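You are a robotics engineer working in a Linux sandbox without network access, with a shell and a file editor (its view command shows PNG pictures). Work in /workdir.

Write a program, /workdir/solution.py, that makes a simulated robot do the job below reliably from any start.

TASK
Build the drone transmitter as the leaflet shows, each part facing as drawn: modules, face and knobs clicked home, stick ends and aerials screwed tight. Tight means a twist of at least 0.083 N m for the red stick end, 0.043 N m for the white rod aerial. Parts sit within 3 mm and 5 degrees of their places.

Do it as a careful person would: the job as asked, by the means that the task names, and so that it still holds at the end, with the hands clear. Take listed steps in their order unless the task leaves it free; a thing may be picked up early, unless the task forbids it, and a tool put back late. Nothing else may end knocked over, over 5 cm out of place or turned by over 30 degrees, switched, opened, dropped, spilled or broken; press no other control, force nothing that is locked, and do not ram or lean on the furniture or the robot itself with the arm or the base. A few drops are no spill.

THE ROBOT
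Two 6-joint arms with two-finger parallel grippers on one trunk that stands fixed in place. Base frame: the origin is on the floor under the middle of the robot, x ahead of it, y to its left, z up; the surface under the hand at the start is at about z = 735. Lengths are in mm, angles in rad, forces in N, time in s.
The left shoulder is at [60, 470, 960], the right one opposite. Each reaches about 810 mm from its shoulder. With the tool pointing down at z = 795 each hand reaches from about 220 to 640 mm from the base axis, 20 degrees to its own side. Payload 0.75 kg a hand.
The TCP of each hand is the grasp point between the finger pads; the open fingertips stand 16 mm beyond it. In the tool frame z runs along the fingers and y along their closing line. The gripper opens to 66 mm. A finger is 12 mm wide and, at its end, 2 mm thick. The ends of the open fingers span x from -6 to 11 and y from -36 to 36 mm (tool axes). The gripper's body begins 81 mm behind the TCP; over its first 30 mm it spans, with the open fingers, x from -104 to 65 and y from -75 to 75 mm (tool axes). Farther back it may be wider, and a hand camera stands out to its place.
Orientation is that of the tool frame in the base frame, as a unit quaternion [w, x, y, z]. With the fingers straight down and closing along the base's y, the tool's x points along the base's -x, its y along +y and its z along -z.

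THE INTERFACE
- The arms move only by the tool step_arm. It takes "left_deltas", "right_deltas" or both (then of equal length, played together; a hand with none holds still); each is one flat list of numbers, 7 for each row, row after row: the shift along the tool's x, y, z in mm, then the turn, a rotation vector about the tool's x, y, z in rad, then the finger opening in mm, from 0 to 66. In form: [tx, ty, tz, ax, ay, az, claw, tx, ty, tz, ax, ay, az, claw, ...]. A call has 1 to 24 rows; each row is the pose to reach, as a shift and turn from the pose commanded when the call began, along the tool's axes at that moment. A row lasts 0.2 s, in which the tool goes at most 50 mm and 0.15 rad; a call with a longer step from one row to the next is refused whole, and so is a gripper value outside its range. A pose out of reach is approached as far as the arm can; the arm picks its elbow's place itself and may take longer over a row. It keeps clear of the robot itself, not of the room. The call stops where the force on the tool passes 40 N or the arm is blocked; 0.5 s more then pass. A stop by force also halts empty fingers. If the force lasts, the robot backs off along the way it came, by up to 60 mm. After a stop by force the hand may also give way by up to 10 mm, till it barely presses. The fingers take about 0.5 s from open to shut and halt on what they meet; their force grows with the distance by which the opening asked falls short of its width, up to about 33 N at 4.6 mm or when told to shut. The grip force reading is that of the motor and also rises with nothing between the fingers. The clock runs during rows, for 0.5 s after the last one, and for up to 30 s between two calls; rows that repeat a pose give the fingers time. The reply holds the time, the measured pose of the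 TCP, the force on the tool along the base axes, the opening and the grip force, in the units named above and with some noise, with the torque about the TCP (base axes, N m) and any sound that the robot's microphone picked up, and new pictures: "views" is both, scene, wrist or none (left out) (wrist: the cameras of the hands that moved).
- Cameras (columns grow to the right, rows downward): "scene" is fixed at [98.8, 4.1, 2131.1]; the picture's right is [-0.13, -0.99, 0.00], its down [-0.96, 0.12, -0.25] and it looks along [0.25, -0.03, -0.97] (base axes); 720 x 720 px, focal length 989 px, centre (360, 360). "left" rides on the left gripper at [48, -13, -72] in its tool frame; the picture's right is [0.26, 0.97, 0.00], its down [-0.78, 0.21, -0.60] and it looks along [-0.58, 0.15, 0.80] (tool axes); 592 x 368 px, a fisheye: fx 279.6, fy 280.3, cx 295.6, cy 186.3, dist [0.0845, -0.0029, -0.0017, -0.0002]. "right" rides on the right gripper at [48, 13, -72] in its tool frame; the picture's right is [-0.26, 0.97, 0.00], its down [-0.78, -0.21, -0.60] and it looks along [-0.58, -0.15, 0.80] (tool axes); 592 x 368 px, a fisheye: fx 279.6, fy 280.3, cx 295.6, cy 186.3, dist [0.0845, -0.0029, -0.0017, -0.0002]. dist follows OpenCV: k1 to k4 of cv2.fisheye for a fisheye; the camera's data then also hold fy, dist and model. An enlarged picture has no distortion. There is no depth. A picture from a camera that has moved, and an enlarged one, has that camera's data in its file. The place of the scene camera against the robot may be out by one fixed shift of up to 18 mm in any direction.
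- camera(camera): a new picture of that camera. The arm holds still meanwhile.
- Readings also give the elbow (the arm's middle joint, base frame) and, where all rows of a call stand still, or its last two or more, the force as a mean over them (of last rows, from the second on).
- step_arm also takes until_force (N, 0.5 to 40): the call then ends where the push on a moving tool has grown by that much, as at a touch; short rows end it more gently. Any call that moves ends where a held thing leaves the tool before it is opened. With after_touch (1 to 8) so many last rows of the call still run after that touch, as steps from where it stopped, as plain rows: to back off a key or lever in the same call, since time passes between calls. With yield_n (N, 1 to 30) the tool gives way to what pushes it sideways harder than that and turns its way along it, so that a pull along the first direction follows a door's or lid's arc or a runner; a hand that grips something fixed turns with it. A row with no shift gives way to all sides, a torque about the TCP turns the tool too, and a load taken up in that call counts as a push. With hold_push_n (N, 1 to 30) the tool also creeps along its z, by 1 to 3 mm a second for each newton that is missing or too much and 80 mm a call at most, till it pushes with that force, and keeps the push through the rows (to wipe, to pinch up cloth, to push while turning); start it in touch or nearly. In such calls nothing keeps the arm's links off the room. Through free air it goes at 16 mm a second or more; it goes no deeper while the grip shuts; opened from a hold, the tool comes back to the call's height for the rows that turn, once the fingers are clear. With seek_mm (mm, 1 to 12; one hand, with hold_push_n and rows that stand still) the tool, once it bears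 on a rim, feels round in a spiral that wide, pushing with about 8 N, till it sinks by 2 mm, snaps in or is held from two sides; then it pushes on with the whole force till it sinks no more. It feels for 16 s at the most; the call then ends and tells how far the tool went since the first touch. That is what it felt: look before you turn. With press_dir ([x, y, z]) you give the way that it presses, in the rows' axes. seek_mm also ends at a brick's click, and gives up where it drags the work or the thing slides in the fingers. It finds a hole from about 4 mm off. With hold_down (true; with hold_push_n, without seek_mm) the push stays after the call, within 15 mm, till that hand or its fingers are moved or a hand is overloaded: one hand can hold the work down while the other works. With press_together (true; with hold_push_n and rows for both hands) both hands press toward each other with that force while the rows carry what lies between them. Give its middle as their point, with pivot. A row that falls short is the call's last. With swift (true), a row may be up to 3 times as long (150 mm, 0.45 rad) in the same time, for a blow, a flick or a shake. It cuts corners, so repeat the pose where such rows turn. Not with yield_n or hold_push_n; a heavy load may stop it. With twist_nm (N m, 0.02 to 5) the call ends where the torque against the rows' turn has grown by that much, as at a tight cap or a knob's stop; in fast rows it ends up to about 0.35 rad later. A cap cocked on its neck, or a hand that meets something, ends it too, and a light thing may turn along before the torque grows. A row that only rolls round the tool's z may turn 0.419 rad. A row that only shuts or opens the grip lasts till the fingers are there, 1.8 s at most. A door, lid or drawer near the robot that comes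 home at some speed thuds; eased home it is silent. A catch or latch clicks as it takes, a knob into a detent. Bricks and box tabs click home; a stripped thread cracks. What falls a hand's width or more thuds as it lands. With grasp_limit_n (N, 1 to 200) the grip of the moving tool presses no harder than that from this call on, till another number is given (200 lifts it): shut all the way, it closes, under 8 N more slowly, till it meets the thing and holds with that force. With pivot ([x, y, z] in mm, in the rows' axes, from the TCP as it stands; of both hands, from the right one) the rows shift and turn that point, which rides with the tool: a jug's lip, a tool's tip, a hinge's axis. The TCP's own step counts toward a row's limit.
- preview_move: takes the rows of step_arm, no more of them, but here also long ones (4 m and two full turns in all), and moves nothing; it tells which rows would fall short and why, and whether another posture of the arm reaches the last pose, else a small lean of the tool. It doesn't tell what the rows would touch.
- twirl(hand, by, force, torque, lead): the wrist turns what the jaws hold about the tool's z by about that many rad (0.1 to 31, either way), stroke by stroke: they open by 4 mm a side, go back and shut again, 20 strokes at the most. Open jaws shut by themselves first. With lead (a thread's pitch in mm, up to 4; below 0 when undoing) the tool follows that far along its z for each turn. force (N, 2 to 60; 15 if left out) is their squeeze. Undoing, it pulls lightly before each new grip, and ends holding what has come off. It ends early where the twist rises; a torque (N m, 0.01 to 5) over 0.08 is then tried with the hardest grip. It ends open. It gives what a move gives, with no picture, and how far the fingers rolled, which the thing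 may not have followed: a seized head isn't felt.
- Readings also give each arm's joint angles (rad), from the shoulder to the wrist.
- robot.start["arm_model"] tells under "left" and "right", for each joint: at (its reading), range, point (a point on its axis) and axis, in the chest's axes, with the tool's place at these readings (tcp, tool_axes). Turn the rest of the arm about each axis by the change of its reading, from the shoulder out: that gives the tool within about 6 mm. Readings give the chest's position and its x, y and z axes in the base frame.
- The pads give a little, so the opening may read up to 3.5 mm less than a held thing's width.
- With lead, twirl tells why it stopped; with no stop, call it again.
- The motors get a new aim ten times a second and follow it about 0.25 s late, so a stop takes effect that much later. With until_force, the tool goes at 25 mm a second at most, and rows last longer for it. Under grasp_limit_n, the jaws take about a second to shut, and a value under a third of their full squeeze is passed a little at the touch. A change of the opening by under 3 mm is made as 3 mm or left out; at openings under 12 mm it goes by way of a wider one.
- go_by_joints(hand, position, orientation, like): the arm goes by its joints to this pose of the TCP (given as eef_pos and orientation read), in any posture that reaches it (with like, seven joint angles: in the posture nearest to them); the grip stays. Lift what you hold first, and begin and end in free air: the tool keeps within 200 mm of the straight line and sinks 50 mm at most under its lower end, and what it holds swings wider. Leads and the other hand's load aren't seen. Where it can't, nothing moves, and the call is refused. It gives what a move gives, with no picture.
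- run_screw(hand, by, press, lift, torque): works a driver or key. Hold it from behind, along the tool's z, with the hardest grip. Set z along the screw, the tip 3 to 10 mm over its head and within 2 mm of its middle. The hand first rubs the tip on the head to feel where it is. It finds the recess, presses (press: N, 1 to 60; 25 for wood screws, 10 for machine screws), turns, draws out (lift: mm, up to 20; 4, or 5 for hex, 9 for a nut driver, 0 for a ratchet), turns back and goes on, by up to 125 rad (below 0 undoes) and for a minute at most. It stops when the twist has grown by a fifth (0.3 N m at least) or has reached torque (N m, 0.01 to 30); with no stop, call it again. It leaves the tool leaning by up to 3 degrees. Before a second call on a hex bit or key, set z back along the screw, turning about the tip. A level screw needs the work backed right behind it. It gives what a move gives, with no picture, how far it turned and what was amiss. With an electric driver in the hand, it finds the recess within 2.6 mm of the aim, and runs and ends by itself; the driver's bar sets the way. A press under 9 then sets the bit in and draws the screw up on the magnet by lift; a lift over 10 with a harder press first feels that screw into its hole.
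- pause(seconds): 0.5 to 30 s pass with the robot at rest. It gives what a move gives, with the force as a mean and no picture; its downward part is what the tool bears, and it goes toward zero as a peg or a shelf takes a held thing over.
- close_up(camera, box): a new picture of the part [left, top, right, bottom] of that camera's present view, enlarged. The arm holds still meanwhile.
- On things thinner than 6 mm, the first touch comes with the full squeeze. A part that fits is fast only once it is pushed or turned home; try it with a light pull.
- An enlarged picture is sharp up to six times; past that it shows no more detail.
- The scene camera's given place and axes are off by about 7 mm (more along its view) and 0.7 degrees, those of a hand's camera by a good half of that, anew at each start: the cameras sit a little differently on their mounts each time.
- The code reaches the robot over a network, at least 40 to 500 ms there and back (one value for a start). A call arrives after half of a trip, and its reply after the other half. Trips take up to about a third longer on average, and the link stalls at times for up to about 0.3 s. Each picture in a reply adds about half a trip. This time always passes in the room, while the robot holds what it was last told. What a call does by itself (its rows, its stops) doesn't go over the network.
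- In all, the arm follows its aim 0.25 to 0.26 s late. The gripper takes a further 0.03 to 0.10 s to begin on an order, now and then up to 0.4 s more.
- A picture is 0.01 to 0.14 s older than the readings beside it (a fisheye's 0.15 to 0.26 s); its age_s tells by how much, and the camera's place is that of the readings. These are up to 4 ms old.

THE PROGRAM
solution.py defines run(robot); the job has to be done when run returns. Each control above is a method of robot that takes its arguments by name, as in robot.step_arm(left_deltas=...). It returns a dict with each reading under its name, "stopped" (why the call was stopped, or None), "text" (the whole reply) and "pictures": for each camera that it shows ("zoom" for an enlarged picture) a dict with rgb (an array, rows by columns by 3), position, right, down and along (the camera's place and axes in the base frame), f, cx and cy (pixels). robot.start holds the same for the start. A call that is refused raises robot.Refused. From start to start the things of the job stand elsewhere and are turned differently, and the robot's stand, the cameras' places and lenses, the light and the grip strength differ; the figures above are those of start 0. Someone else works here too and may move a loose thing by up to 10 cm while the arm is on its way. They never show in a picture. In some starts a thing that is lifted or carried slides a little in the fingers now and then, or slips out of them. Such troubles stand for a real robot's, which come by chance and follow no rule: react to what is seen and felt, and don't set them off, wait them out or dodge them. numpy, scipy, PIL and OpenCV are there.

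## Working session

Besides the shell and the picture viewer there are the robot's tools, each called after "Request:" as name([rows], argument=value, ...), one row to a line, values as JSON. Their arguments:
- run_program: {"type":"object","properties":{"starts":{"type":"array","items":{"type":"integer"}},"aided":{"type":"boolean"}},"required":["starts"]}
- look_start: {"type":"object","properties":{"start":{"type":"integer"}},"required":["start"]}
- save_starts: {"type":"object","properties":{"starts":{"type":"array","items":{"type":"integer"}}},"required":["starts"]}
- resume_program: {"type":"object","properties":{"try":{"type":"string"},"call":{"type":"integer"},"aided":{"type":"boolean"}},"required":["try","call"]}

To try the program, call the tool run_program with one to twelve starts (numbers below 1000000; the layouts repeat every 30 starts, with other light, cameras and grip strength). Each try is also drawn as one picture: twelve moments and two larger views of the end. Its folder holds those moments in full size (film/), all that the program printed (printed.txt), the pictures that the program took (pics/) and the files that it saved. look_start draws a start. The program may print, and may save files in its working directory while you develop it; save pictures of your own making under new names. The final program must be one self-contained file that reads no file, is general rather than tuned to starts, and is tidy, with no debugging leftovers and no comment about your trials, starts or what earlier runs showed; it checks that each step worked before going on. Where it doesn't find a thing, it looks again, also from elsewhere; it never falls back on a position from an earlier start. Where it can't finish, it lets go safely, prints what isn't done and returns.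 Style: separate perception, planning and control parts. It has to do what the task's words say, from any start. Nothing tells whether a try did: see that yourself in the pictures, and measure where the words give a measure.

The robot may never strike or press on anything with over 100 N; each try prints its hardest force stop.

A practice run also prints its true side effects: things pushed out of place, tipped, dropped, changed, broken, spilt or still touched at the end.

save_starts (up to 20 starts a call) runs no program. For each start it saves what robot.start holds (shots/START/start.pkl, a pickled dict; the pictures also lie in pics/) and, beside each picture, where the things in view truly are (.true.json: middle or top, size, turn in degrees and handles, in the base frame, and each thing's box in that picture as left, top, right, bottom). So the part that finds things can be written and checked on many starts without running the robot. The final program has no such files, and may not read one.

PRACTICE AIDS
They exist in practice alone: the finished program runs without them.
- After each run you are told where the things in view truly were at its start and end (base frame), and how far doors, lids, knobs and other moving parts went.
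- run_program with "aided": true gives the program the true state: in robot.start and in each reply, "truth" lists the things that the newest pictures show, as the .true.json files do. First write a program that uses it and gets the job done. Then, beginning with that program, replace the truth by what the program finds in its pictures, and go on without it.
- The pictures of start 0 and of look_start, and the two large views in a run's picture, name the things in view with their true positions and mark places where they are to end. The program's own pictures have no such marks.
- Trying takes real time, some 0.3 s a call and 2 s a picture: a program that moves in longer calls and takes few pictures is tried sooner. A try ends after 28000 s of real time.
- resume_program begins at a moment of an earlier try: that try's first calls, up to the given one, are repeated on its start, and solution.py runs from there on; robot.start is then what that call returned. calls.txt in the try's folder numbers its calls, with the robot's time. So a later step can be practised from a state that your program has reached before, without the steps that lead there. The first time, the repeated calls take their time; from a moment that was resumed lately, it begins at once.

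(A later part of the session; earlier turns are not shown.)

```bash
cd /workdir; cat src/00_head.py src/10_geometry.py src/15_kinematics.py
```

```text
"""Builds the drone transmitter of the leaflet with two soft arms.

Sections: geometry, shapes of the parts, perception, planning, control, the job.
Lengths are in mm, angles in rad. A pose is a 4 x 4 matrix.
"""
import itertools
from dataclasses import dataclass, field
from functools import cached_property

import cv2
import numpy as np
from scipy.spatial import ConvexHull
from scipy.spatial.transform import Rotation

cv2.setNumThreads(1)


# =============================================================================
# Geometry
# =============================================================================

DEG = np.pi / 180
EX, EY, EZ = np.eye(3)
TABLE_Z = 735.0


def rot(vector):
    return cv2.Rodrigues(np.asarray(vector, float).reshape(3))[0]


def rotvec(matrix):
    return Rotation.from_matrix(matrix[:3, :3]).as_rotvec()


def pose(position=(0, 0, 0), rotation=None):
    T = np.eye(4)
    T[:3, 3] = position
    if rotation is not None:
        T[:3, :3] = rotation
    return T


def flat_pose(x, y, z, yaw=0.0):
    return pose((x, y, z), rot(EZ * yaw))


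def inverse(T):
    return pose(-T[:3, :3].T @ T[:3, 3], T[:3, :3].T)


def apply(T, points):
    return np.asarray(points, float) @ T[:3, :3].T + T[:3, 3]


def shifted(T, shift):
    """T moved along the axes of the frame that it is given in."""
    return pose(T[:3, 3] + shift, T[:3, :3])


def nudged(T, step):
    """T moved by step[:3] and turned about its own origin by step[3:], in the outer axes."""
    return pose(T[:3, 3] + step[:3], rot(step[3:]) @ T[:3, :3])


def difference(A, B):
    """The step that nudges B onto A."""
    return np.r_[A[:3, 3] - B[:3, 3], rotvec(A[:3, :3] @ B[:3, :3].T)]


def yaw_of(T):
    return np.arctan2(T[1, 0], T[0, 0])


def wrap(angle, period=2 * np.pi):
    return (angle + period / 2) % period - period / 2


def norm(vectors):
    return np.linalg.norm(vectors, axis=-1)


def unit(vectors):
    vectors = np.asarray(vectors, float)
    return vectors / np.maximum(norm(vectors), 1e-12)[..., None]


def heading(angle):
    return np.array([np.cos(angle), np.sin(angle), 0.0])


def turn_between(a, b):
    """The shortest rotation vector that takes the unit vector a to b."""
    axis = np.cross(a, b)
    return unit(axis) * np.arctan2(norm(axis), a @ b)


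def tukey(residual, limit):
    return np.clip(1 - (residual / limit) ** 2, 0, None) ** 2



# =============================================================================
# Kinematics
# =============================================================================

MOVING_JOINTS = [0, 1, 3, 4, 5, 6]


def about(axis, angles):
    """Rotations about one axis (1 for y, 2 for z) by an array of angles."""
    angles = np.asarray(angles, float)
    R = np.zeros(angles.shape + (3, 3))
    i, j = (axis + 1) % 3, (axis + 2) % 3
    R[..., axis, axis] = 1
    R[..., i, i] = R[..., j, j] = np.cos(angles)
    R[..., j, i], R[..., i, j] = np.sin(angles), -np.sin(angles)
    return R


class Chain:
    """Waist, shoulder, elbow and a wrist of three joints, with the measures of the arm's model."""

    def __init__(self, model, chest):
        points = np.array(model["point"]) + chest
        self.shoulder = points[1]
        upper = points[3] - points[1]
        self.upper, self.fore = norm(upper), norm(points[5] - points[3])
        self.hand = norm(np.array(model["tcp"]) + chest - points[5])
        mirror = np.sign(model["axis"][0][2])
        self.signs = np.array([mirror, 1, 1, mirror, 1, mirror])
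        self.crook = np.arctan2(upper @ heading(mirror * model["at"][0]), upper[2]) - model["at"][1]
        self.low, self.high = np.array(model["range"])[MOVING_JOINTS].T

    def links(self, q):
        """The tool's pose, and a point on each joint's axis with its direction."""
        waist = about(2, q[0])
        forearm = waist @ about(1, q[1] + q[2])
        rolled = forearm @ about(2, q[3])
        tool = rolled @ about(1, q[4]) @ about(2, q[5])
        elbow = self.shoulder + self.upper * (waist @ about(1, q[1] + self.crook))[:, 2]
        wrist = elbow + self.fore * forearm[:, 2]
        points = np.array([self.shoulder, self.shoulder, elbow, wrist, wrist, wrist])
        axes = np.array([EZ, waist[:, 1], waist[:, 1], forearm[:, 2], rolled[:, 1], tool[:, 2]])
        return pose(wrist + self.hand * tool[:, 2], tool), points, axes

    def forward(self, q):
        return self.links(q)[0]

    def jacobian(self, q):
        T, points, axes = self.links(q)
        return np.r_[np.cross(axes, T[:3, 3] - points).T, axes.T]

    def load(self, q):
        """The lever of the hand's weight about each joint, in units of the upper arm."""
        T, points, axes = self.links(q)
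        return (np.cross(T[:3, 3] - 120 * T[:3, 2] - points, -EZ) * axes).sum(1) / self.upper

    def refine(self, q, T):
        """The joint angles that best suit both their coarse readings and the tool's pose as read."""
        J = self.jacobian(q)
        weighted = J.T / np.repeat([0.08, 0.0015], 3) ** 2
        return q + np.linalg.solve(weighted @ J + np.eye(6) / 0.0008 ** 2, weighted @ difference(T, self.forward(q)))

    def joints(self, T):
        """Elbow-up joint angles for poses (..., 4, 4); a pose out of reach gets the stretched arm."""
        reach = T[..., :3, 3] - self.hand * T[..., :3, 2] - self.shoulder
        waist = np.arctan2(reach[..., 1], reach[..., 0])
        span = norm(reach)
        bend = np.arccos(np.clip((span ** 2 - self.upper ** 2 - self.fore ** 2) / (2 * self.upper * self.fore), -1, 1))
        lift = np.arctan2(self.fore * np.sin(bend), self.upper + self.fore * np.cos(bend))
        shoulder = np.arccos(reach[..., 2] / span) - lift - self.crook
        elbow = bend + self.crook
        M = np.swapaxes(about(2, waist) @ about(1, shoulder + elbow), -1, -2) @ T[..., :3, :3]
        return np.stack([waist, shoulder, elbow, np.arctan2(M[..., 1, 2], M[..., 0, 2]),
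                         np.arccos(np.clip(M[..., 2, 2], -1, 1)), np.arctan2(M[..., 2, 1], -M[..., 2, 0])], -1)


def carried(step_at, to):
    """The matrix that takes a nudge about one point to the same motion as a nudge about another."""
    M = np.eye(6)
    M[:3, 3:] = np.cross(np.eye(3), to - step_at).T
    return M


class Calibration:
    """Where the tool truly is for the joints as read: a Kalman filter fed by pictures of the mat.

    Its state holds the stand's place on the mat, the joints' offsets, their sag under load, their play,
    a shift of the tool, and a part of the joints' error that fades as the arm moves on.
    """

    STAND, OFFSET, SAG, PLAY, TOOL, DRIFT = (slice(6 * k, 6 * k + 6) for k in range(6))
    SPREAD = np.r_[[20, 20, 4, 0.004, 0.004, 0.03], [0.015, 0.01, 0.02, 0.05, 0.03, 0.05],
                   [0, 0.012, 0.008, 0.004, 0.004, 0], [0.001] * 6, [0.7] * 3, [0.003] * 3, [0.003] * 6]

    def __init__(self, chain, q):
        self.chain, self.q = chain, q
        self.state, self.cov = np.zeros(36), np.diag(self.SPREAD ** 2)
        self.state[self.PLAY] = -0.001
        self.slack = np.zeros(6)  # which side of its play each joint lies on

    def track(self, q):
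        travel = q - self.q
        keep = np.ones(36)
        keep[self.DRIFT] = np.exp(-np.abs(travel) / 0.15 - 0.002)
        self.state *= keep
        self.cov = self.cov * np.outer(keep, keep) + np.diag((1 - keep ** 2) * self.SPREAD ** 2)
        self.slack = np.clip(self.slack + travel / 0.002, -1, 1)
        self.q = q

    def stand(self):
        middle = pose(self.chain.shoulder * (1, 0, 1) + (350, 0, -200))
        return nudged(middle, self.state[self.STAND]) @ inverse(middle), middle[:3, 3]

    def share_stand(self, other):
        """Takes over what the other arm has learnt about the stand."""
        self.state[self.STAND] = other.state[self.STAND]
        self.cov[self.STAND, self.STAND] = other.cov[self.STAND, self.STAND] + np.diag(self.SPREAD[self.STAND] / 10) ** 2

    def error(self, q):
        x = self.state
        return x[self.OFFSET] + x[self.SAG] * self.chain.load(q) + x[self.PLAY] * self.slack + x[self.DRIFT]

    def tool(self, q):
        return self.true_tool(q + self.error(q))

    def true_joints(self, T):
        """The true joint angles for true poses (..., 4, 4) of the tool."""
        return self.chain.joints(inverse(self.stand()[0]) @ T @ inverse(nudged(np.eye(4), self.state[self.TOOL])))

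    def true_tool(self, true_joints):
        return self.stand()[0] @ self.chain.forward(true_joints) @ nudged(np.eye(4), self.state[self.TOOL])

    def joints(self, T):
        """The joint readings at which the tool truly has the pose T."""
        true = self.true_joints(T)
        return true - self.error(true - self.state[self.OFFSET])

    def jacobian(self):
        return np.kron(np.eye(2), self.stand()[0][:3, :3]) @ self.chain.jacobian(self.q + self.error(self.q))

    def slopes(self, point):
        """How the tool is nudged about a point by each number of the state."""
        middle, T, J = self.stand()[1], self.tool(self.q), self.jacobian()
        at_tool = np.c_[carried(middle, T[:3, 3]), J, J * self.chain.load(self.q), J * self.slack,
                        np.kron(np.eye(2), T[:3, :3]), J]
        return carried(T[:3, 3], point) @ at_tool

    def camera(self, mount):
        """The pose of a camera on the tool, and its covariance."""
        T = self.tool(self.q) @ mount
        A = self.slopes(T[:3, 3])
        return T, A @ self.cov @ A.T

    def learn(self, mount, measured, information):
        """Takes in a measured pose of the camera; information may be blind in some directions."""
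        before = self.state.copy()
        for _ in range(3):
            T = self.tool(self.q) @ mount
            A = self.slopes(T[:3, 3])
            gain = self.cov @ A.T @ np.linalg.solve(np.eye(6) + information @ A @ self.cov @ A.T, information)
            self.state = before + gain @ (difference(measured, T) + A @ (self.state - before))
        cov = self.cov - gain @ A @ self.cov
        self.cov = (cov + cov.T) / 2
```

```bash
cd /workdir; cat src/20_mesh.py src/25_parts.py src/27_kinds.py
```

```text
# =============================================================================
# Shapes
# =============================================================================

# The colour of each material's level faces, under a light that makes the mat look as given.
COLOURS = {
    "mat": (112, 148, 190), "grey": (108, 110, 116), "cream": (234, 232, 215),
    "black": (39, 38, 39), "dark": (85, 86, 90), "red": (208, 91, 89),
    "ruby": (154, 29, 33), "teal": (106, 182, 191), "white": (245, 245, 245),
    "green": (52, 100, 66), "label": (80, 140, 105), "blue": (60, 95, 200),
    "lcd": (128, 145, 112), "orange": (250, 130, 75), "yellow": (250, 215, 65),
    "brass": (187, 149, 69), "steel": (190, 190, 194), "bore": (61, 11, 15),
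    "open": (80, 105, 135), "finger": (35, 37, 42),
}
MATERIAL = {name: index for index, name in enumerate(COLOURS)}
ALBEDO = np.array(list(COLOURS.values()), np.float32)
SHINE = np.array([{"mat": 0, "open": 0, "brass": 2, "steel": 2.5}.get(name, 1) for name in COLOURS])


class Mesh:
    """Flat quads with a material each, and the edges between them."""

    def __init__(self, quads, material, edges, sides, crease):
        self.quads, self.material = quads, material
        self.edges, self.sides, self.crease = edges, sides, crease
        cross = np.cross(quads[:, 2] - quads[:, 0], quads[:, 3] - quads[:, 1])
        self.normals, self.areas = unit(cross), norm(cross) / 2
        corners = quads.reshape(-1, 3)
        self.low, self.high = corners.min(0), corners.max(0)

    def moved(self, T):
        return Mesh(apply(T, self.quads), self.material, apply(T, self.edges), self.sides, self.crease)

    def at(self, x=0.0, y=0.0, z=0.0):
        return self.moved(pose((x, y, z)))

    def surface(self, spacing):
        """Points all over the quads, at most spacing apart."""
        points = []
        for a, b, c, d in self.quads:
            u = np.linspace(0, 1, 2 + int(max(norm(b - a), norm(c - d)) / spacing))[:, None, None]
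            v = np.linspace(0, 1, 2 + int(max(norm(d - a), norm(c - b)) / spacing))[None, :, None]
            points.append(((a + u * (b - a)) * (1 - v) + (d + u * (c - d)) * v).reshape(-1, 3))
        points = np.concatenate(points)
        return points[np.unique(np.round(points / (0.6 * spacing)), axis=0, return_index=True)[1]]


def join(*meshes):
    first = np.cumsum([0] + [len(m.quads) for m in meshes])
    return Mesh(np.concatenate([m.quads for m in meshes]), np.concatenate([m.material for m in meshes]),
                np.concatenate([m.edges for m in meshes]),
                np.concatenate([m.sides + n for m, n in zip(meshes, first)]),
                np.concatenate([m.crease for m in meshes]))


def loft(rings, materials, bottom=None, top=None):
    """A skin through rings of points (anticlockwise, outside first), with optional caps."""
    rings = np.asarray(rings, float)
    count, n = rings.shape[:2]
    i, j = np.arange(n), np.roll(np.arange(n), -1)
    quads = [np.stack([a[i], a[j], b[j], b[i]], 1) for a, b in zip(rings, rings[1:])]
    names = [name for name in materials for _ in i]
    bands = [band * n + i for band in range(count - 1)]
    ends = []
    for name, ring, band in ((bottom, rings[0][::-1], 0), (top, rings[-1], -1)):
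        if name is None:
            ends.append(bands[band] if bands else np.zeros(n, int))
            continue
        ends.append(np.full(n, len(names)))
        k = np.arange(n // 2 - 1)
        quads.append(np.stack([ring[k], ring[k + 1], ring[n - 2 - k], ring[n - 1 - k]], 1))
        names += [name] * len(k)
    faces = [ends[0]] + bands + [ends[1]]
    edges = [np.stack([ring[i], ring[j]], 1) for ring in rings]
    sides = [np.stack(pair, 1) for pair in zip(faces, faces[1:])]
    edges += [np.stack([a[j], b[j]], 1) for a, b in zip(rings, rings[1:])]
    sides += [np.stack([band[i], band[j]], 1) for band in bands]
    mesh = Mesh(np.concatenate(quads), np.array([MATERIAL[name] for name in names]),
                np.concatenate(edges), np.concatenate(sides), None)
    a, b = mesh.sides.T
    mesh.crease = ((a == b) | (mesh.material[a] != mesh.material[b])
                   | ((mesh.normals[a] * mesh.normals[b]).sum(1) < np.cos(35 * DEG)))
    return mesh


def outline(half_x, half_y, radius, z, steps):
    """A rectangle with corners rounded in so many steps; sharp with none."""
    points = []
    for quarter, (sx, sy) in enumerate(((1, 1), (-1, 1), (-1, -1), (1, -1))):
        if steps == 0:
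            points.append((sx * half_x, sy * half_y, z))
            continue
        for angle in (quarter + np.linspace(0, 1, steps + 1)) * np.pi / 2:
            points.append((sx * (half_x - radius) + radius * np.cos(angle),
                           sy * (half_y - radius) + radius * np.sin(angle), z))
    return points


def bands_of(profile, material):
    """Each step of a profile may name the material that is used from the band before it on."""
    names = []
    for step in profile[1:]:
        material = step[2] if len(step) > 2 else material
        names.append(material)
    return names


def prism(half_x, half_y, profile, material, radius=0.0, steps=0, bottom=None, top=None):
    """A (rounded) rectangle swept along a profile of (outward offset, z)."""
    rings = [outline(half_x + o, half_y + o, max(radius + o, 0.2), z, steps) for o, z, *_ in profile]
    return loft(rings, bands_of(profile, material), bottom, top)


def lathe(profile, material, bottom=None, top=None, facets=24):
    """A round body from a profile of (radius, z)."""
    angles = np.arange(facets) * 2 * np.pi / facets
    rings = [np.c_[r * np.cos(angles), r * np.sin(angles), np.full(facets, z)] for r, z, *_ in profile]
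    return loft(rings, bands_of(profile, material), bottom, top)


def box(half_x, half_y, z0, z1, material, radius=0.0, steps=0):
    return prism(half_x, half_y, [(0, z0), (0, z1)], material, radius, steps, material, material)


def patch(half_x, half_y, z, material):
    return prism(half_x, half_y, [(0, z + 0.03)], material, top=material)


def disc(radius, z, material, facets=24):
    return lathe([(radius, z + 0.03)], material, top=material, facets=facets)


def pair(mesh, x, y):
    return join(mesh.at(-x, y), mesh.at(x, y))



def pocket(half_x, half_y, floor, rim, wall, chamfer, material):
    profile = [(wall, floor), (wall, rim), (chamfer, rim), (0, rim - chamfer), (0, floor)]
    return prism(half_x, half_y, profile, material)


def base_mesh():
    floor = 6.0
    pin = lathe([(1.6, floor), (1.6, 16.4), (0.8, 20)], "grey", top="grey", facets=10)
    return join(
        prism(85, 70, [(0, 0), (0, 19.8), (-3, 19.8), (-3, floor)], "grey", 22, 5, "grey", "grey"),
        pair(pocket(22.35, 20.35, floor, 13.9, 3.2, 1.5, "grey"), 52, 8),
        pair(pocket(9.35, 7.35, floor, 13.9, 3.2, 1.5, "grey"), 56, 51),
        pocket(29.35, 15.35, floor, 13.9, 3.2, 1.5, "grey").at(0, -47),
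        patch(5.5, 14.1, floor, "red").at(23, -47),
        pair(lathe([(11.5, floor), (11.5, 13.6), (9.5, 13.6), (8.3, 11), (8.3, floor)], "grey"), 56, -43),
        pair(pin, 18.5, 47), pair(pin, 18.5, -19),
        pair(box(11, 10, 0, 18.8, "grey", 3.2, 3), 40, 81),
        pair(lathe([(2.8, 18.8), (2.8, 25.9), (1.3, 27.8)], "brass", top="brass", facets=16), 40, 81),
        pair(box(6.1, 1.6, floor, 25.6, "grey"), 32, 65.3),
        pair(box(6.5, 1.6, floor, 25.6, "grey"), 39.6, -65.3),
        pair(box(1.7, 6, floor, 25.6, "grey"), 80.5, -24))


def face_mesh():
    top = 19.0
    bezel = [(21.4, top), (21.4, top + 0.05), (18.9, top + 0.05), (18.9, top + 0.03)]
    return join(
        box(85, 70, 0, top, "cream", 22, 5),
        pair(lathe(bezel, "dark", top="open", facets=32), 52, 8),
        pair(disc(4.4, top, "open", 16), 56, 51),
        patch(16.7, 10.6, top, "open").at(0, -4),
        box(7.8, 11.8, top, 32.7, "dark", 2.8, 2).at(0, 25),
        pair(lathe([(2.95, top), (2.95, 24.9), (1.3, 26.9)], "steel", top="steel", facets=16), 27, 52),
        *[patch(0.7, 6, top, "dark").at(4 * k, -53) for k in range(-4, 5)])


def battery_mesh():
    return join(box(29, 14.95, 0, 23.5, "teal", 3, 3), box(5.3, 15, 0, 23.6, "red", 3, 3).at(23.75),
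                patch(20.1, 10.2, 23.6, "white").at(-4.9))


def board_mesh():
    under, top = 8.4, 9.9
    foot = join(lathe([(3.6, 0), (3.6, under)], "brass", bottom="brass", facets=12),
                lathe([(3.6, top + 0.03), (1.7, top + 0.03)], "brass", top="bore", facets=12))
    return join(
        box(22.85, 38, under, top, "green", 1.9, 2), pair(foot, 18.5, 33), pair(foot, 18.5, -33),
        pocket(12.2, 7.2, top, 15.9, 2.8, 1.2, "blue").at(0, -18),
        pocket(9.15, 6.15, top, 15.9, 2.8, 1.2, "white").at(0, 19))


def display_mesh():
    under, top = 6.2, 18.6
    return join(box(12, 6.5, 0, under, "black"), box(18.9, 12.85, under, top, "blue"),
                patch(16.6, 7.6, top, "lcd").at(0, 3.4), patch(16.6, 2.9, top, "white").at(0, -8.5))


def radio_mesh():
    under, top = 6.3, 16.8
    return join(box(9, 5.7, 0, under, "black"), box(14.85, 9.85, under, top, "steel"),
                lathe([(2.6, top), (2.6, 17.7)], "brass", top="brass", facets=16))


def motor_mesh():
    return join(lathe([(8, 0), (8, 18.9), (7, 20.1)], "steel", "steel", "steel"),
                lathe([(5.5, 20.6), (5.5, 26)], "brass", "brass", "brass"))


def toggle_mesh():
    lever = [(3.2, 28.4), (3.2, 35.8), (1.25, 36.9), (2.15, 49.9), (1.2, 52.3)]
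    return join(prism(8.8, 6.9, [(0, 0), (0, 24.6), (0, 28.4, "steel")], "orange", bottom="orange", top="steel"),
                lathe(lever, "steel", top="steel", facets=16))


def stick_mesh():
    top = 28.6
    screw = disc(1.55, top, "steel", 10)
    label = patch(11, 6.1, 0, "label").moved(pose((0, -19.75, 16.6), rot(EX * np.pi / 2)))
    gimbal = [(18, top), (18, 31.9), (16.5, 33.5), (13.3, 33.5), (10.3, 36.1, "black"), (4, 38)]
    return join(
        box(21.75, 19.75, 0, top, "black", 1.2, 2),
        label, label.moved(flat_pose(0, 0, 0, np.pi)),
        pair(screw, 18, 16), pair(screw, 18, -16),
        lathe(gimbal, "steel", top="black", facets=32),
        lathe([(3.8, 38), (3.8, 43.5)], "steel", top="steel", facets=12),
        lathe([(1.95, 43.5), (1.95, 51.2), (0.4, 53.7)], "steel", top="steel", facets=12))


def knob_mesh():
    return join(lathe([(8.7, 0), (8.7, 15.2)], "black", "black", "dark"), disc(6.25, 15.2, "yellow"),
                disc(3.5, 0, "bore", 12).moved(pose(rotation=rot(EX * np.pi))))


def cap_mesh():
    profile = [(3.3, 0), (6.15, 0), (6.15, 11.8), (5.85, 12.1), (6.15, 12.4), (6.15, 18)]
    return lathe(profile, "ruby", "bore", "ruby")


def aerial_mesh():
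    profile = [(6.95, 0), (6.95, 13.2), (6.95, 60, "white"), (5.6, 91), (3, 95.3)]
    return lathe(profile, "brass", "brass", "white")


def holder_mesh():
    return prism(44.5, 19.5, [(0, 0), (0, 10)], "grey", 4, 3, "grey", "white")


def finger_mesh(side):
    """One finger in the tool's frame, with the gripper shut."""
    sections = [(-84, -17, 23, 8, 27.5), (-64, -19, 25, 8, 27.5), (-54, -26.1, 26.2, 7, 28.2),
                (-44, -23, 23, 6, 25.2), (-35, -19.5, 18.4, 5, 24.4), (FINGERTIP, -1.7, 8.2, 0.05, 1.8)]
    rings = []
    for z, x0, x1, inner, outer in sections:
        y0, y1 = sorted((side * inner, side * outer))
        rings.append([(x1, y1, z), (x0, y1, z), (x0, y0, z), (x1, y0, z)])
    return loft(rings, ["finger"] * 5, "finger", "finger")


FINGERTIP = 16.0
PINCH = np.array([2.5, 0, FINGERTIP - 4])  # the middle of a grip, in the tool's frame
FULL_GAP = 66.0
FINGERS = {side: finger_mesh(side) for side in (-1, 1)}


def fingers_mesh(gap):
    return join(*[mesh.at(y=side * gap / 2) for side, mesh in FINGERS.items()])


@dataclass(eq=False)
class Kind:
    """A kind of part: its shape, the ways to hold it, and how it goes into the transmitter."""
    name: str
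    mesh: Mesh
    period: float  # the turn about z after which it looks the same; 0 if it is round
    grips: list = ()  # (spot between the fingers, closing direction or None for any level one, width, cost)
    seats: list = ()  # its poses in the base's frame
    depth: float = 7.9  # how far above its seat it meets what guides it
    clicks: bool = False
    twist: float = 0.0  # the least twist (N m) with which it is screwed tight
    lies: bool = False  # it is found on its side

    @cached_property
    def middle(self):
        return (self.mesh.low + self.mesh.high) / 2

    @cached_property
    def radius(self):
        return norm(self.mesh.quads.reshape(-1, 3)[:, :2]).max()

    @cached_property
    def hull(self):
        corners = self.mesh.quads.reshape(-1, 3)
        return corners[ConvexHull(corners).vertices]

    @cached_property
    def skin(self):
        return self.mesh.surface(max(6.0, self.radius / 6))

    @cached_property
    def turns(self):
        """The turns about z that leave it looking the same."""
        return np.array([flat_pose(0, 0, 0, yaw) for yaw in np.arange(0, 2 * np.pi - 1e-6, self.period or 15 * DEG)])

    @cached_property
    def rests(self):
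        """The ways it can lie, as rotations with the yaw after which they repeat; the usual one first."""
        sides = [(rot(EY * np.pi / 2) @ rot(EZ * turn), 2 * np.pi)
                 for turn in np.arange(0, max(self.period, 1) - 0.1, np.pi / 2)]
        upright, over = [(np.eye(3), self.period)], [(rot(EX * np.pi), self.period)]
        if self.radius > 45:
            return upright
        return sides + upright + over if self.lies else upright + sides + over

    def resting(self, middle, rotation):
        """Its pose on the table with its middle over a point."""
        return pose((*(middle - rotation @ self.middle)[:2], TABLE_Z - (self.hull @ rotation[2]).min()), rotation)

    @cached_property
    def holds(self):
        """All poses of the tool in the part's frame that grip it, with the widths and costs of these grips."""
        tools, widths, costs = [], [], []
        for spot, closing, width, cost in self.grips:
            ways = [heading(k * 15 * DEG) for k in range(24)] if closing is None else [closing, -closing]
            for way, lean in itertools.product(ways, np.arange(-16, 16) * np.pi / 16):
                along = EX if way[2] else -EZ
                R = rot(way * lean) @ np.c_[np.cross(way, along), way, along]
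                tools.append(pose(spot - R @ PINCH, R))
                widths.append(width)
                costs.append(cost)
        return np.array(tools), np.array(widths), np.array(costs)


ROUGH = 2.5  # the cost of a grip that is only good for moving a thing about


def box_grips(z, size_x, size_y):
    return [((0, 0, z), EY, size_y, 0.0), ((0, 0, z), EX, size_x, 0.3 if size_x < 50 else 1.5)]


def both_sides(x, y, z):
    return [pose((-x, y, z)), pose((x, y, z))]


BASE = Kind("base", base_mesh(), 2 * np.pi, [((0, 68.5, 14), EY, 3, 0.5), ((0, -68.5, 19), EY, 3, 2.0)]
            + [((side * 83.5, y, 14), EX, 3, 0.5) for side in (-1, 1) for y in (-41, 41)]
            + [((side * 40, 83, 11), EX, 22, 0.0) for side in (-1, 1)])
BATTERY = Kind("battery", battery_mesh(), 2 * np.pi, box_grips(19, 58, 30), [pose((0, -47, 6))])
BOARD = Kind("board", board_mesh(), 2 * np.pi,
             [((0, 0, 9), EX, 45.7, 0.0), ((0, -18, 15.5), EY, 20, 1.5), ((0, 19, 15.5), EY, 18, 1.5)],
             [pose((0, 14, 6))], depth=14)
RADIO = Kind("radio module", radio_mesh(), np.pi, box_grips(13, 29.7, 19.7), [pose((0, 33, 15.9))], 6, clicks=True)
DISPLAY = Kind("display module", display_mesh(), 2 * np.pi, box_grips(14, 37.8, 25.7), [pose((0, -4, 15.9))], 6,
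               clicks=True)
MOTOR = Kind("motor", motor_mesh(), 0, [((0, 0, 16), None, 16, 0.0)], both_sides(56, -43, 6))
TOGGLE = Kind("toggle switch", toggle_mesh(), np.pi, box_grips(21, 17.6, 13.8), both_sides(56, 51, 6))
STICK = Kind("stick unit", stick_mesh(), np.pi, box_grips(22, 43.5, 39.5) + [((0, 0, 51), None, 4, ROUGH)],
             both_sides(52, 8, 6))
FACE = Kind("face", face_mesh(), 2 * np.pi, [((0, 25, 26), EY, 23.6, 0.0), ((0, 25, 26), EX, 15.6, 1.0)],
            [pose((0, 0, 20))], 5.6, clicks=True)
KNOB = Kind("knob", knob_mesh(), 0, [((0, 0, 9), None, 17.4, 0.0)], both_sides(27, 52, 39), 8, clicks=True)
CAP = Kind("stick end", cap_mesh(), 0, [((0, 0, 10), None, 12.3, 0.0), ((0, 0, 9), EZ, 18, ROUGH)],
           both_sides(52, 8, 49.5), 10.2, twist=0.083, lies=True)
AERIAL = Kind("aerial", aerial_mesh(), 0, [((0, 0, 42), None, 13.9, 0.0)], both_sides(40, 81, 18.8), 9, twist=0.043)
HOLDER = Kind("aerial holder", holder_mesh(), np.pi)
HOLDER_SEATS = both_sides(22.5, 0, 10)
FULL_HOLDER = Kind("holder with aerials", join(HOLDER.mesh, *map(AERIAL.mesh.moved, HOLDER_SEATS)), np.pi)
LEAFLET_ORDER = [BATTERY, BOARD, RADIO, DISPLAY, MOTOR, TOGGLE, STICK, FACE, KNOB, CAP, AERIAL]
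KINDS = [BASE, HOLDER] + LEAFLET_ORDER


@dataclass(eq=False)
class Thing:
    kind: Kind
    T: np.ndarray

    @property
    def mesh(self):
        return self.kind.mesh.moved(self.T)

    @property
    def middle(self):
        return apply(self.T, self.kind.middle)

    @property
    def upright(self):
        return self.T[2, 2] > 0.95
```

```bash
cd /workdir; cat src/30_view.py src/35_grid.py src/40_fit.py src/42_colours.py
```

```text
# =============================================================================
# Perception: pictures, and the camera's true place from the grid of the mat
# =============================================================================

GRID_PITCH = 50.0
CHANNELS = np.array([[1 / 3, 1 / 3, 1 / 3], [1, 0, -1], [0, 1, -1]])


class View:
    """An undistorted picture. T is the camera's pose, first as read, then as located."""

    def __init__(self, picture):
        self.rgb = picture["rgb"]
        self.f = float(picture["f"])
        self.centre = np.array([picture["cx"], picture["cy"]], float) - 0.5
        u, _, vt = np.linalg.svd(np.array([picture["right"], picture["down"], picture["along"]], float).T)
        self.read = pose(picture["position"], u @ vt)
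        self.T = self.read
        self.size = np.array(self.rgb.shape[1::-1])
        self.hand = None  # mesh of the fingers, in the camera's frame
        self.tone = np.log(cv2.GaussianBlur(self.rgb.astype(np.float32), (0, 0), 0.8) + 25)

    @cached_property
    def colour(self):
        """Each pixel's brightness, redness and greenness against blue, on a log scale."""
        smooth = np.log(cv2.GaussianBlur(self.rgb.astype(np.float32), (0, 0), 1.3) + 8)
        return cv2.transform(smooth, CHANNELS)

    @cached_property
    def mat_colour(self):
        bright, red, green = self.colour[::4, ::4].reshape(-1, 3).T
        likely = (red < -0.3) & (red > -1.1) & (green < -0.08) & (green > -0.5) & (bright > np.log(55))
        if likely.sum() < 200:
            return np.array([4.9, -0.65, -0.3])
        return np.array([np.median(channel[likely]) for channel in (bright, red, green)])

    @cached_property
    def mat(self):
        bright, red, green = cv2.split(self.colour - self.mat_colour.astype(np.float32))
        return (np.abs(red) < 0.22) & (np.abs(green - 0.45 * red) < 0.08) & (bright > -0.8)

    def local(self, points):
        return (np.asarray(points, float) - self.T[:3, 3]) @ self.T[:3, :3]

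    def pixels(self, local):
        return self.f * local[..., :2] / np.maximum(local[..., 2:], 1.0) + self.centre

    def project(self, points):
        return self.pixels(self.local(points))

    def rays(self, pixels):
        return np.c_[(pixels - self.centre) / self.f, np.ones(len(pixels))]

    def on_plane(self, pixels, z=TABLE_Z):
        rays = self.rays(pixels) @ self.T[:3, :3].T
        return self.T[:3, 3] + rays * ((z - self.T[2, 3]) / np.minimum(rays[:, 2], -1e-3))[:, None]

    def inside(self, pixels, margin=0):
        return ((pixels >= margin) & (pixels <= self.size - 1 - margin)).all(-1)


def sample(image, pixels):
    """Bilinear values of an image at pixels of shape (n, m, 2)."""
    return cv2.remap(image, pixels.astype(np.float32), None, cv2.INTER_LINEAR, borderMode=cv2.BORDER_REPLICATE)


def cast(quads, rays):
    """Depth and index of the first quad (camera frame) that each ray meets; inf and -1 for none."""
    depth, index = np.full(len(rays), np.inf), np.full(len(rays), -1)
    normals = np.cross(quads[:, 2] - quads[:, 0], quads[:, 3] - quads[:, 1])
    offsets = (normals * quads[:, 0]).sum(1)
    if len(rays) == 0:
        return depth, index
    flat = quads[..., :2] / np.maximum(quads[..., 2:], 1e-3)
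    low, high = flat.min(1), flat.max(1)
    facing = (offsets < 0) & (quads[..., 2].max(1) > 0)
    order = np.argsort(rays[:, 1])
    for part in np.array_split(order, 1 + len(rays) // 400):
        r = rays[part].astype(np.float32)
        near = np.flatnonzero(facing & (low <= r[:, :2].max(0)).all(1) & (high >= r[:, :2].min(0)).all(1))
        if len(near) == 0:
            continue
        corners = quads[near].transpose(1, 0, 2)
        walls = np.cross(corners, np.roll(corners, -1, 0)).astype(np.float32)
        hit = r @ walls[0].T <= 0
        for wall in walls[1:]:
            hit &= r @ wall.T <= 0
        i, j = np.nonzero(hit)
        i, j = part[i], near[j]
        along = offsets[j] / np.minimum((normals[j] * rays[i]).sum(1), -1e-9)
        far_first = np.argsort(-along)
        depth[i[far_first]], index[i[far_first]] = along[far_first], j[far_first]
    return depth, index



def ridge_points(image, valid):
    """Points on thin bright lines that run about down an image: column, row and slope."""
    smooth = cv2.GaussianBlur(image, (0, 0), 1.3, sigmaY=5)
    ridge, twist = -cv2.Sobel(smooth, -1, 2, 0)[::3], cv2.Sobel(smooth, -1, 1, 1)[::3]
    valid = cv2.erode(valid, np.ones((19, 9), np.uint8))[::3] > 0
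    if valid.sum() < 500:
        return np.zeros((3, 0))
    strong = valid & (ridge > 4.2 * np.median(np.abs(ridge[valid])))
    row, column = np.nonzero(strong[:, 1:-1] & (ridge[:, 1:-1] > ridge[:, :-2]) & (ridge[:, 1:-1] >= ridge[:, 2:]))
    before, middle, after = (ridge[row, column + k] for k in range(3))
    turn, power = (cv2.blur(ridge * x * valid, (5, 7))[row, column + 1] for x in (twist, ridge))
    return np.array([column + 1 + 0.5 * (before - after) / (before - 2 * middle + after), 3 * row, turn / power])


def grid_lines(view):
    """Bits of the mat's lines: their rays, the normals of their planes of sight, and the axis that they cross."""
    height = view.T[2, 3] - TABLE_Z
    corners = view.on_plane(np.array([(0, 0), (0, 1), (1, 0), (1, 1)]) * view.size)[:, :2]
    low = np.maximum(corners.min(0), view.T[:2, 3] - 1.4 * height)
    high = np.minimum(corners.max(0), view.T[:2, 3] + 1.4 * height)
    step = 1.1 * height / view.f
    to_world = np.array([[step, 0, low[0]], [0, step, low[1]], [0, 0, TABLE_Z]])
    to_camera = view.T[:3, :3].T @ (to_world - np.outer(view.T[:3, 3], EZ))
    to_picture = np.array([[view.f, 0, view.centre[0]], [0, view.f, view.centre[1]], EZ]) @ to_camera
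    size = tuple(np.clip((high - low) / step, 32, 1100).astype(int).tolist())
    top, valid = (cv2.warpPerspective(image, to_picture, size, flags=cv2.INTER_LINEAR | cv2.WARP_INVERSE_MAP)
                  for image in (np.log(view.rgb[..., :2].sum(2, dtype=np.float32) + 10), view.mat.astype(np.uint8)))
    rays, normals, axes = [], [], []
    for axis, images in enumerate(((top, valid), (top.T.copy(), valid.T.copy()))):
        across, along, slope = ridge_points(*images)
        one, order = np.ones(len(across)), [axis, 1 - axis, 2]
        ray = np.c_[across, along, one][:, order] @ to_camera.T
        rays.append(unit(ray))
        normals.append(unit(np.cross(ray, np.c_[slope, one, 0 * one][:, order] @ to_camera.T)))
        axes.append(np.full(len(across), axis))
    return np.concatenate(rays), np.concatenate(normals), np.concatenate(axes)


def rough_grid_pose(T, rays, normals, axes):
    """The camera's turn from the lines' directions, then its place from their spacing."""
    R, lines = T[:3, :3], np.eye(3)[1 - axes]
    for limit in (0.25, 0.2, 0.15, 0.1, 0.07, 0.05, 0.05):
        planes = normals @ R.T
        miss, J = (planes * lines).sum(1), np.cross(planes, lines)
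        weighted = J.T * tukey(miss, limit)
        R = rot(-np.linalg.solve(weighted @ J + 0.5 * np.eye(3), weighted @ miss + 0.5 * rotvec(R @ T[:3, :3].T))) @ R
    down = rays @ R.T
    spread = -down[np.arange(len(axes)), axes] / down[:, 2]
    heights = T[2, 3] - TABLE_Z + np.arange(-20.0, 21)
    waves = np.exp(2j * np.pi * (T[axes, 3] + np.outer(heights, spread)) / GRID_PITCH) * down[:, 2] ** 2
    phases = np.array([waves[:, axes == axis].sum(1) for axis in (0, 1)])
    best = np.abs(phases).sum(0).argmax()
    return pose((*T[:2, 3] - np.angle(phases[:, best]) * GRID_PITCH / (2 * np.pi), TABLE_Z + heights[best]), R)


def locate_on_grid(view, cov):
    """The camera's pose by the grid and the information on it, or None. cov belongs to view.T."""
    rough = np.trace(cov[3:, 3:]) > (0.8 * DEG) ** 2
    rays, normals, axes = grid_lines(view)
    if len(axes) < 60:
        return None
    T = rough_grid_pose(view.T, rays, normals, axes) if rough else view.T
    prior, index = np.linalg.inv(cov), np.arange(len(axes))
    for limit in (12, 8, 5, 3, 2, 1.5, 1.2, 1.2):
        down, height = rays @ T[:3, :3].T, T[2, 3] - TABLE_Z
        by_shift = np.eye(3)[axes]
        by_shift[:, 2] = -down[index, axes] / down[:, 2]
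        by_ray = by_shift * (-height / down[:, 2:])
        scale = view.f / rays[:, 2] / norm((by_ray @ T[:3, :3])[:, :2])
        miss = wrap(T[axes, 3] + height * by_shift[:, 2], GRID_PITCH) * scale
        J = np.c_[by_shift, np.cross(down, by_ray)] * scale[:, None]
        weights = tukey(miss, limit) / limit ** 2
        information, pull = (J.T * weights) @ J, -(J.T * weights) @ miss
        T = nudged(T, np.linalg.solve(information + prior, pull + prior @ difference(view.T, T)))
    found = np.bincount(axes[weights > 0], minlength=2)
    if found.sum() < max(60, 0.3 * len(axes)) or (rough and found.min() < 100):
        return None
    return T, information

# =============================================================================
# Perception: fitting a shape to the edges in a picture
# =============================================================================

def shaded(material, normals):
    """The tone that faces of these materials and directions are expected to have."""
    return np.log(ALBEDO[material] * (0.55 + 0.45 * np.clip(normals[:, 2:], -0.3, 1)) + 25)


class Outline:
    """Points on the edges of a mesh that a view shows, and the steps in colour found across them."""

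    def __init__(self, view, mesh, T, others=(), count=500):
        self.view = view
        to_camera = inverse(view.T) @ T
        eye = inverse(to_camera)[:3, 3]
        front = ((eye - mesh.quads[:, 0]) * mesh.normals).sum(1) > 0
        a, b = front[mesh.sides.T]
        chosen = np.flatnonzero((mesh.crease & (a | b)) | (a != b))
        ends = apply(to_camera, mesh.edges[chosen])
        seen = view.pixels(ends)
        keep = (ends[..., 2].min(1) > 15) & (seen.max(1) > 0).all(1) & (seen.min(1) < view.size).all(1)
        chosen, lengths = chosen[keep], np.minimum(norm(seen[keep, 1] - seen[keep, 0]), 600)
        total = np.r_[0, np.cumsum(lengths)]
        spacing = max(total[-1] / (2 * count), 3.0)
        marks = np.arange(spacing / 2, total[-1], spacing)
        k = np.searchsorted(total, marks) - 1
        self.edge, self.fraction = chosen[k], (marks - total[k]) / lengths[k]
        self.points, self.tangents = self.on_mesh(mesh)
        pixels, normals, local = self.project(T)

        quads = np.concatenate([apply(to_camera, mesh.quads)]
                               + [view.local(other.quads) for other in others])
        tones = np.concatenate([shaded(mesh.material, mesh.normals @ T[:3, :3].T)]
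                               + [shaded(other.material, other.normals) for other in others]
                               + [shaded([MATERIAL["mat"]], EZ[None])])
        both = np.concatenate([pixels - normals, pixels + normals])
        depth, face = (x.reshape(2, -1) for x in cast(quads, view.rays(both)))
        own = (face >= 0) & (face < len(mesh.quads))
        slack = 0.6 + 4 * local[:, 2] / view.f + 9 * ~mesh.crease[self.edge]
        keep = (view.inside(pixels, 4) & (depth.min(0) > local[:, 2] - slack)
                & (own & (depth < local[:, 2] + 3 * slack)).any(0) & (face[0] != face[1]))
        if view.hand is not None:
            wide = np.concatenate([pixels - 5 * normals, pixels + 5 * normals])
            keep &= np.isinf(cast(view.hand.quads, view.rays(wide))[0]).reshape(2, -1).all(0)
        self.contrast = tones[face[1]] - tones[face[0]]
        self.only(keep)

    def on_mesh(self, mesh):
        start, end = mesh.edges[self.edge, 0], mesh.edges[self.edge, 1]
        return start + (end - start) * self.fraction[:, None], unit(end - start)

    def project(self, T):
        to_camera = inverse(self.view.T) @ T
        local = apply(to_camera, self.points)
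        pixels = self.view.pixels(local)
        along = unit(self.view.pixels(local + 0.05 * self.tangents @ to_camera[:3, :3].T) - pixels)
        return pixels, np.c_[-along[:, 1], along[:, 0]], local

    def only(self, keep):
        self.contrast, self.edge, self.fraction = self.contrast[keep], self.edge[keep], self.fraction[keep]
        self.points, self.tangents = self.points[keep], self.tangents[keep]

    def slopes(self, T):
        """How many pixels each point moves across its edge by a nudge of T."""
        _, normals, local = self.project(T)
        pull = np.c_[normals, -(normals * local[:, :2]).sum(1) / local[:, 2]] * (self.view.f / local[:, 2:])
        pull = pull @ self.view.T[:3, :3].T
        return np.c_[pull, np.cross(self.points @ T[:3, :3].T, pull)]

    def search(self, T, reach):
        """Finds the steps in colour within reach pixels across each point, and how well they suit it."""
        self.origin, self.normals, _ = self.project(T)
        self.stride = max(1.0, reach / 40)
        steps = np.arange(-np.ceil(reach / self.stride) - 2, np.ceil(reach / self.stride) + 2.1) * self.stride
        line = self.origin[:, None] + steps[None, :, None] * self.normals[:, None]
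        along = np.c_[self.normals[:, 1], -self.normals[:, 0]][:, None]
        profile = sum(sample(self.view.tone, line + side * along) for side in (-2, 0, 2)) / 3
        change = profile[:, 2:] - profile[:, :-2]
        size = norm(change)
        expected = norm(self.contrast)[:, None]
        agree = (change * self.contrast[:, None]).sum(2) / np.maximum(size * expected, 1e-6)
        trust = np.clip(expected / 0.4, 0, 0.85)
        faint = np.maximum(0.08, 0.12 * expected)
        suit = size ** 2 / (size ** 2 + faint ** 2) * (1 - trust + trust * np.clip(agree + 0.3, 0, 1))
        before, middle, after = size[:, :-2], size[:, 1:-1], size[:, 2:]
        peak = (middle > before) & (middle >= after)
        vertex = 0.5 * (before - after) / np.minimum(before - 2 * middle + after, -1e-9)
        self.offsets = steps[2:-2] + self.stride * np.where(peak, vertex, 0)
        self.suit = suit[:, 1:-1] * peak

    def scores(self, moves, spread):
        """How well the edges suit after each of many moves (pixels across, one row for each)."""
        width = self.suit.shape[1]
        table = np.zeros_like(self.suit)
        padded = np.pad(self.suit, ((0, 0), (width, width)))
        span = min(int(2.5 * spread / self.stride) + 1, width)
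        for k in range(-span, span + 1):
            table = np.maximum(table, padded[:, width + k:2 * width + k] * np.exp(-0.5 * (k * self.stride / spread) ** 2))
        index = np.clip(moves / self.stride + width / 2, 0, width - 1).astype(np.intp)
        return table.ravel()[index + width * np.arange(len(table))].mean(1)

    def match(self, T, spread):
        """Each point's distance to the steps near it (pixels), its weight, and the best step's merit."""
        moved = ((self.view.project(apply(T, self.points)) - self.origin) * self.normals).sum(1)
        gap = self.offsets - moved[:, None]
        weights = self.suit * np.exp(-0.5 * (gap / spread) ** 2)
        total, best = weights.sum(1), weights.max(1)
        return (weights * gap).sum(1) / np.maximum(total, 1e-9), best * total / (total + 0.05), best


@dataclass
class Estimate:
    """A pose, the covariance of a nudge of it, and the share of its edges that a picture bore out."""
    T: np.ndarray
    cov: np.ndarray
    support: float = 0.0


def within(T, shift, turn, axes=None):
    """An estimate with these standard deviations along and about the given axes."""
    frame = np.kron(np.eye(2), np.eye(3) if axes is None else axes[:3, :3])
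    spread = np.r_[np.broadcast_to(shift, 3), np.broadcast_to(turn, 3)]
    return Estimate(T, frame @ np.diag(spread ** 2 + 1e-10) @ frame.T)


TRIALS = np.r_[np.zeros((1, 6)), np.random.default_rng(1).normal(size=(1199, 6))]


def fit(view, mesh, prior, others=(), least_contrast=0.0):
    """The pose of a mesh that suits both the prior estimate and the edges in a view."""
    def edges(T, count):
        found = Outline(view, mesh, T, others, count)
        found.only(norm(found.contrast) >= least_contrast)
        return found

    T, root, stiffness = prior.T, np.linalg.cholesky(prior.cov), np.linalg.inv(prior.cov)
    per_mm = view.f / norm(view.local(apply(T, (mesh.low + mesh.high) / 2)))
    sharp = max(1.0, 0.2 * per_mm)
    spread = np.inf
    for scale in 0.4 ** np.arange(4):
        outline = edges(T, 160)
        if len(outline.points) < 12:
            return Estimate(prior.T, prior.cov)
        steps = scale * TRIALS @ root.T
        moves = steps @ outline.slopes(T).T
        spread = max(0.22 * np.sqrt((moves ** 2).mean()), sharp)
        outline.search(T, 13 * spread)
        away = steps + difference(T, prior.T)
        T = nudged(T, steps[np.argmax(outline.scores(moves, spread) - 0.004 * (away @ stiffness * away).sum(1))])
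        if spread <= 1.5 * sharp:
            break
    outline = edges(T, 500)
    if len(outline.points) < 12:
        return Estimate(prior.T, prior.cov)
    outline.search(T, 4 * spread + 3)
    trust = min(1.0, 60 / len(outline.points)) / (0.7 * sharp) ** 2
    for spread in np.r_[np.geomspace(1.3 * spread, sharp, 5), sharp]:
        miss, weights, merit = outline.match(T, spread)
        J = outline.slopes(T)
        weighted = J.T * weights * trust
        cov = np.linalg.inv(weighted @ J + stiffness)
        T = nudged(T, cov @ (1.2 * weighted @ miss + stiffness @ difference(prior.T, T)))
    return Estimate(T, (cov + cov.T) / 2, merit.mean())


# =============================================================================
# Perception: telling things apart by their colours
# =============================================================================

SWATCH, SWATCH_REACH = 56, 7
COLOUR_SPREAD = np.array([0.22, 0.11, 0.06], np.float32)


def appearances():
    """Each material's colours against the mat's, upright and level, under a few lights."""
    upright = np.array([0.38, 0.46, 0.57])
    lights = np.array([[upright * 0.7, upright, upright * 1.3, (upright + 1) / 2], [[0.7] * 3, [1] * 3, [1] * 3, [1] * 3]])
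    glare = np.array([[0, 0, 0, 0], [0, 0, 0.12, 0.4]])[..., None] * SHINE[:, None, None, None]
    colours = ALBEDO[:, None, None] * lights
    colours = np.log(colours + (255 - colours) * np.minimum(glare, 1) + 8) - np.log(ALBEDO[MATERIAL["mat"]] + 8)
    return (colours @ CHANNELS.T).reshape(-1, 4, 3).astype(np.float32)


APPEARANCES = appearances()


class Swatch:
    """A coarse copy of a part of a view, with the gain in likelihood if a pixel shows some material."""

    def __init__(self, view, points, others=()):
        self.view = view
        pixels = view.project(points)
        self.step = max((pixels.max(0) - pixels.min(0)).max() / SWATCH, 1.0)
        self.middle = (pixels.max(0) + pixels.min(0)) / 2
        grid = self.middle + self.step * (np.indices((SWATCH, SWATCH)).transpose(2, 1, 0) - (SWATCH - 1) / 2)
        self.rays = view.rays(grid.reshape(-1, 2))
        colours = (sample(view.colour, grid).reshape(-1, 3) - view.mat_colour).astype(np.float32)
        a, b = APPEARANCES / COLOUR_SPREAD, colours / COLOUR_SPREAD
        distance = ((a ** 2).sum(2)[..., None] - 2 * a @ b.T).min(1) + (b ** 2).sum(1)
        self.likelihood = -np.log1p(np.minimum(distance, 60) / 3)
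        self.depth, behind = np.full(len(self.rays), np.inf), np.full(len(self.rays), 2 * MATERIAL["mat"] + 1)
        for other in others:
            index, depth, label = self.draw(other, np.eye(4))
            self.depth[index], behind[index] = depth, label
        self.open = view.inside(grid.reshape(-1, 2)) & np.isinf(cast(view.hand.quads, self.rays)[0])
        self.gain = (self.likelihood - self.likelihood[behind, np.arange(len(behind))]) * self.open

    def draw(self, mesh, T):
        """The pixels in which a mesh would show, with their depths and labels."""
        quads = apply(inverse(self.view.T) @ T, mesh.quads)
        flat = (quads[..., :2] / np.maximum(quads[..., 2:], 1)).reshape(-1, 2)
        index = np.flatnonzero((self.rays[:, :2] >= flat.min(0)).all(1) & (self.rays[:, :2] <= flat.max(0)).all(1))
        depth, face = cast(quads, self.rays[index])
        front = depth < self.depth[index]
        face = face[front]
        return index[front], depth[front], 2 * mesh.material[face] + (mesh.normals[face] @ T[2, :3] > 0.7)

    def merit(self, mesh, T):
        """The sum of the gains where a mesh shows, and the number of those pixels."""
        index, _, label = self.draw(mesh, T)
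        return self.gain[label, index].sum(), self.open[index].sum()

    @cached_property
    def padded(self):
        return np.pad(self.gain.reshape(-1, SWATCH, SWATCH), ((0, 0),) + ((SWATCH_REACH,) * 2,) * 2).ravel()

    def best_shift(self, mesh, T):
        """The greatest merit when a mesh is slid level by a few pixels, and its pose then."""
        index, _, label = self.draw(mesh, T)
        thin, side = 1 + len(index) // 500, SWATCH + 2 * SWATCH_REACH
        shifts = np.indices((2 * SWATCH_REACH + 1,) * 2).reshape(2, -1)
        places = (label * side + index // SWATCH) * side + index % SWATCH
        merits = self.padded[places[::thin] + (shifts[1] * side + shifts[0])[:, None]].sum(1) * thin
        middle = apply(T, (mesh.low + mesh.high) / 2)
        pixel = self.view.project(middle) + self.step * (shifts[:, merits.argmax()] - SWATCH_REACH)
        return merits.max(), shifted(T, self.view.on_plane(pixel[None], middle[2])[0] - middle)
```

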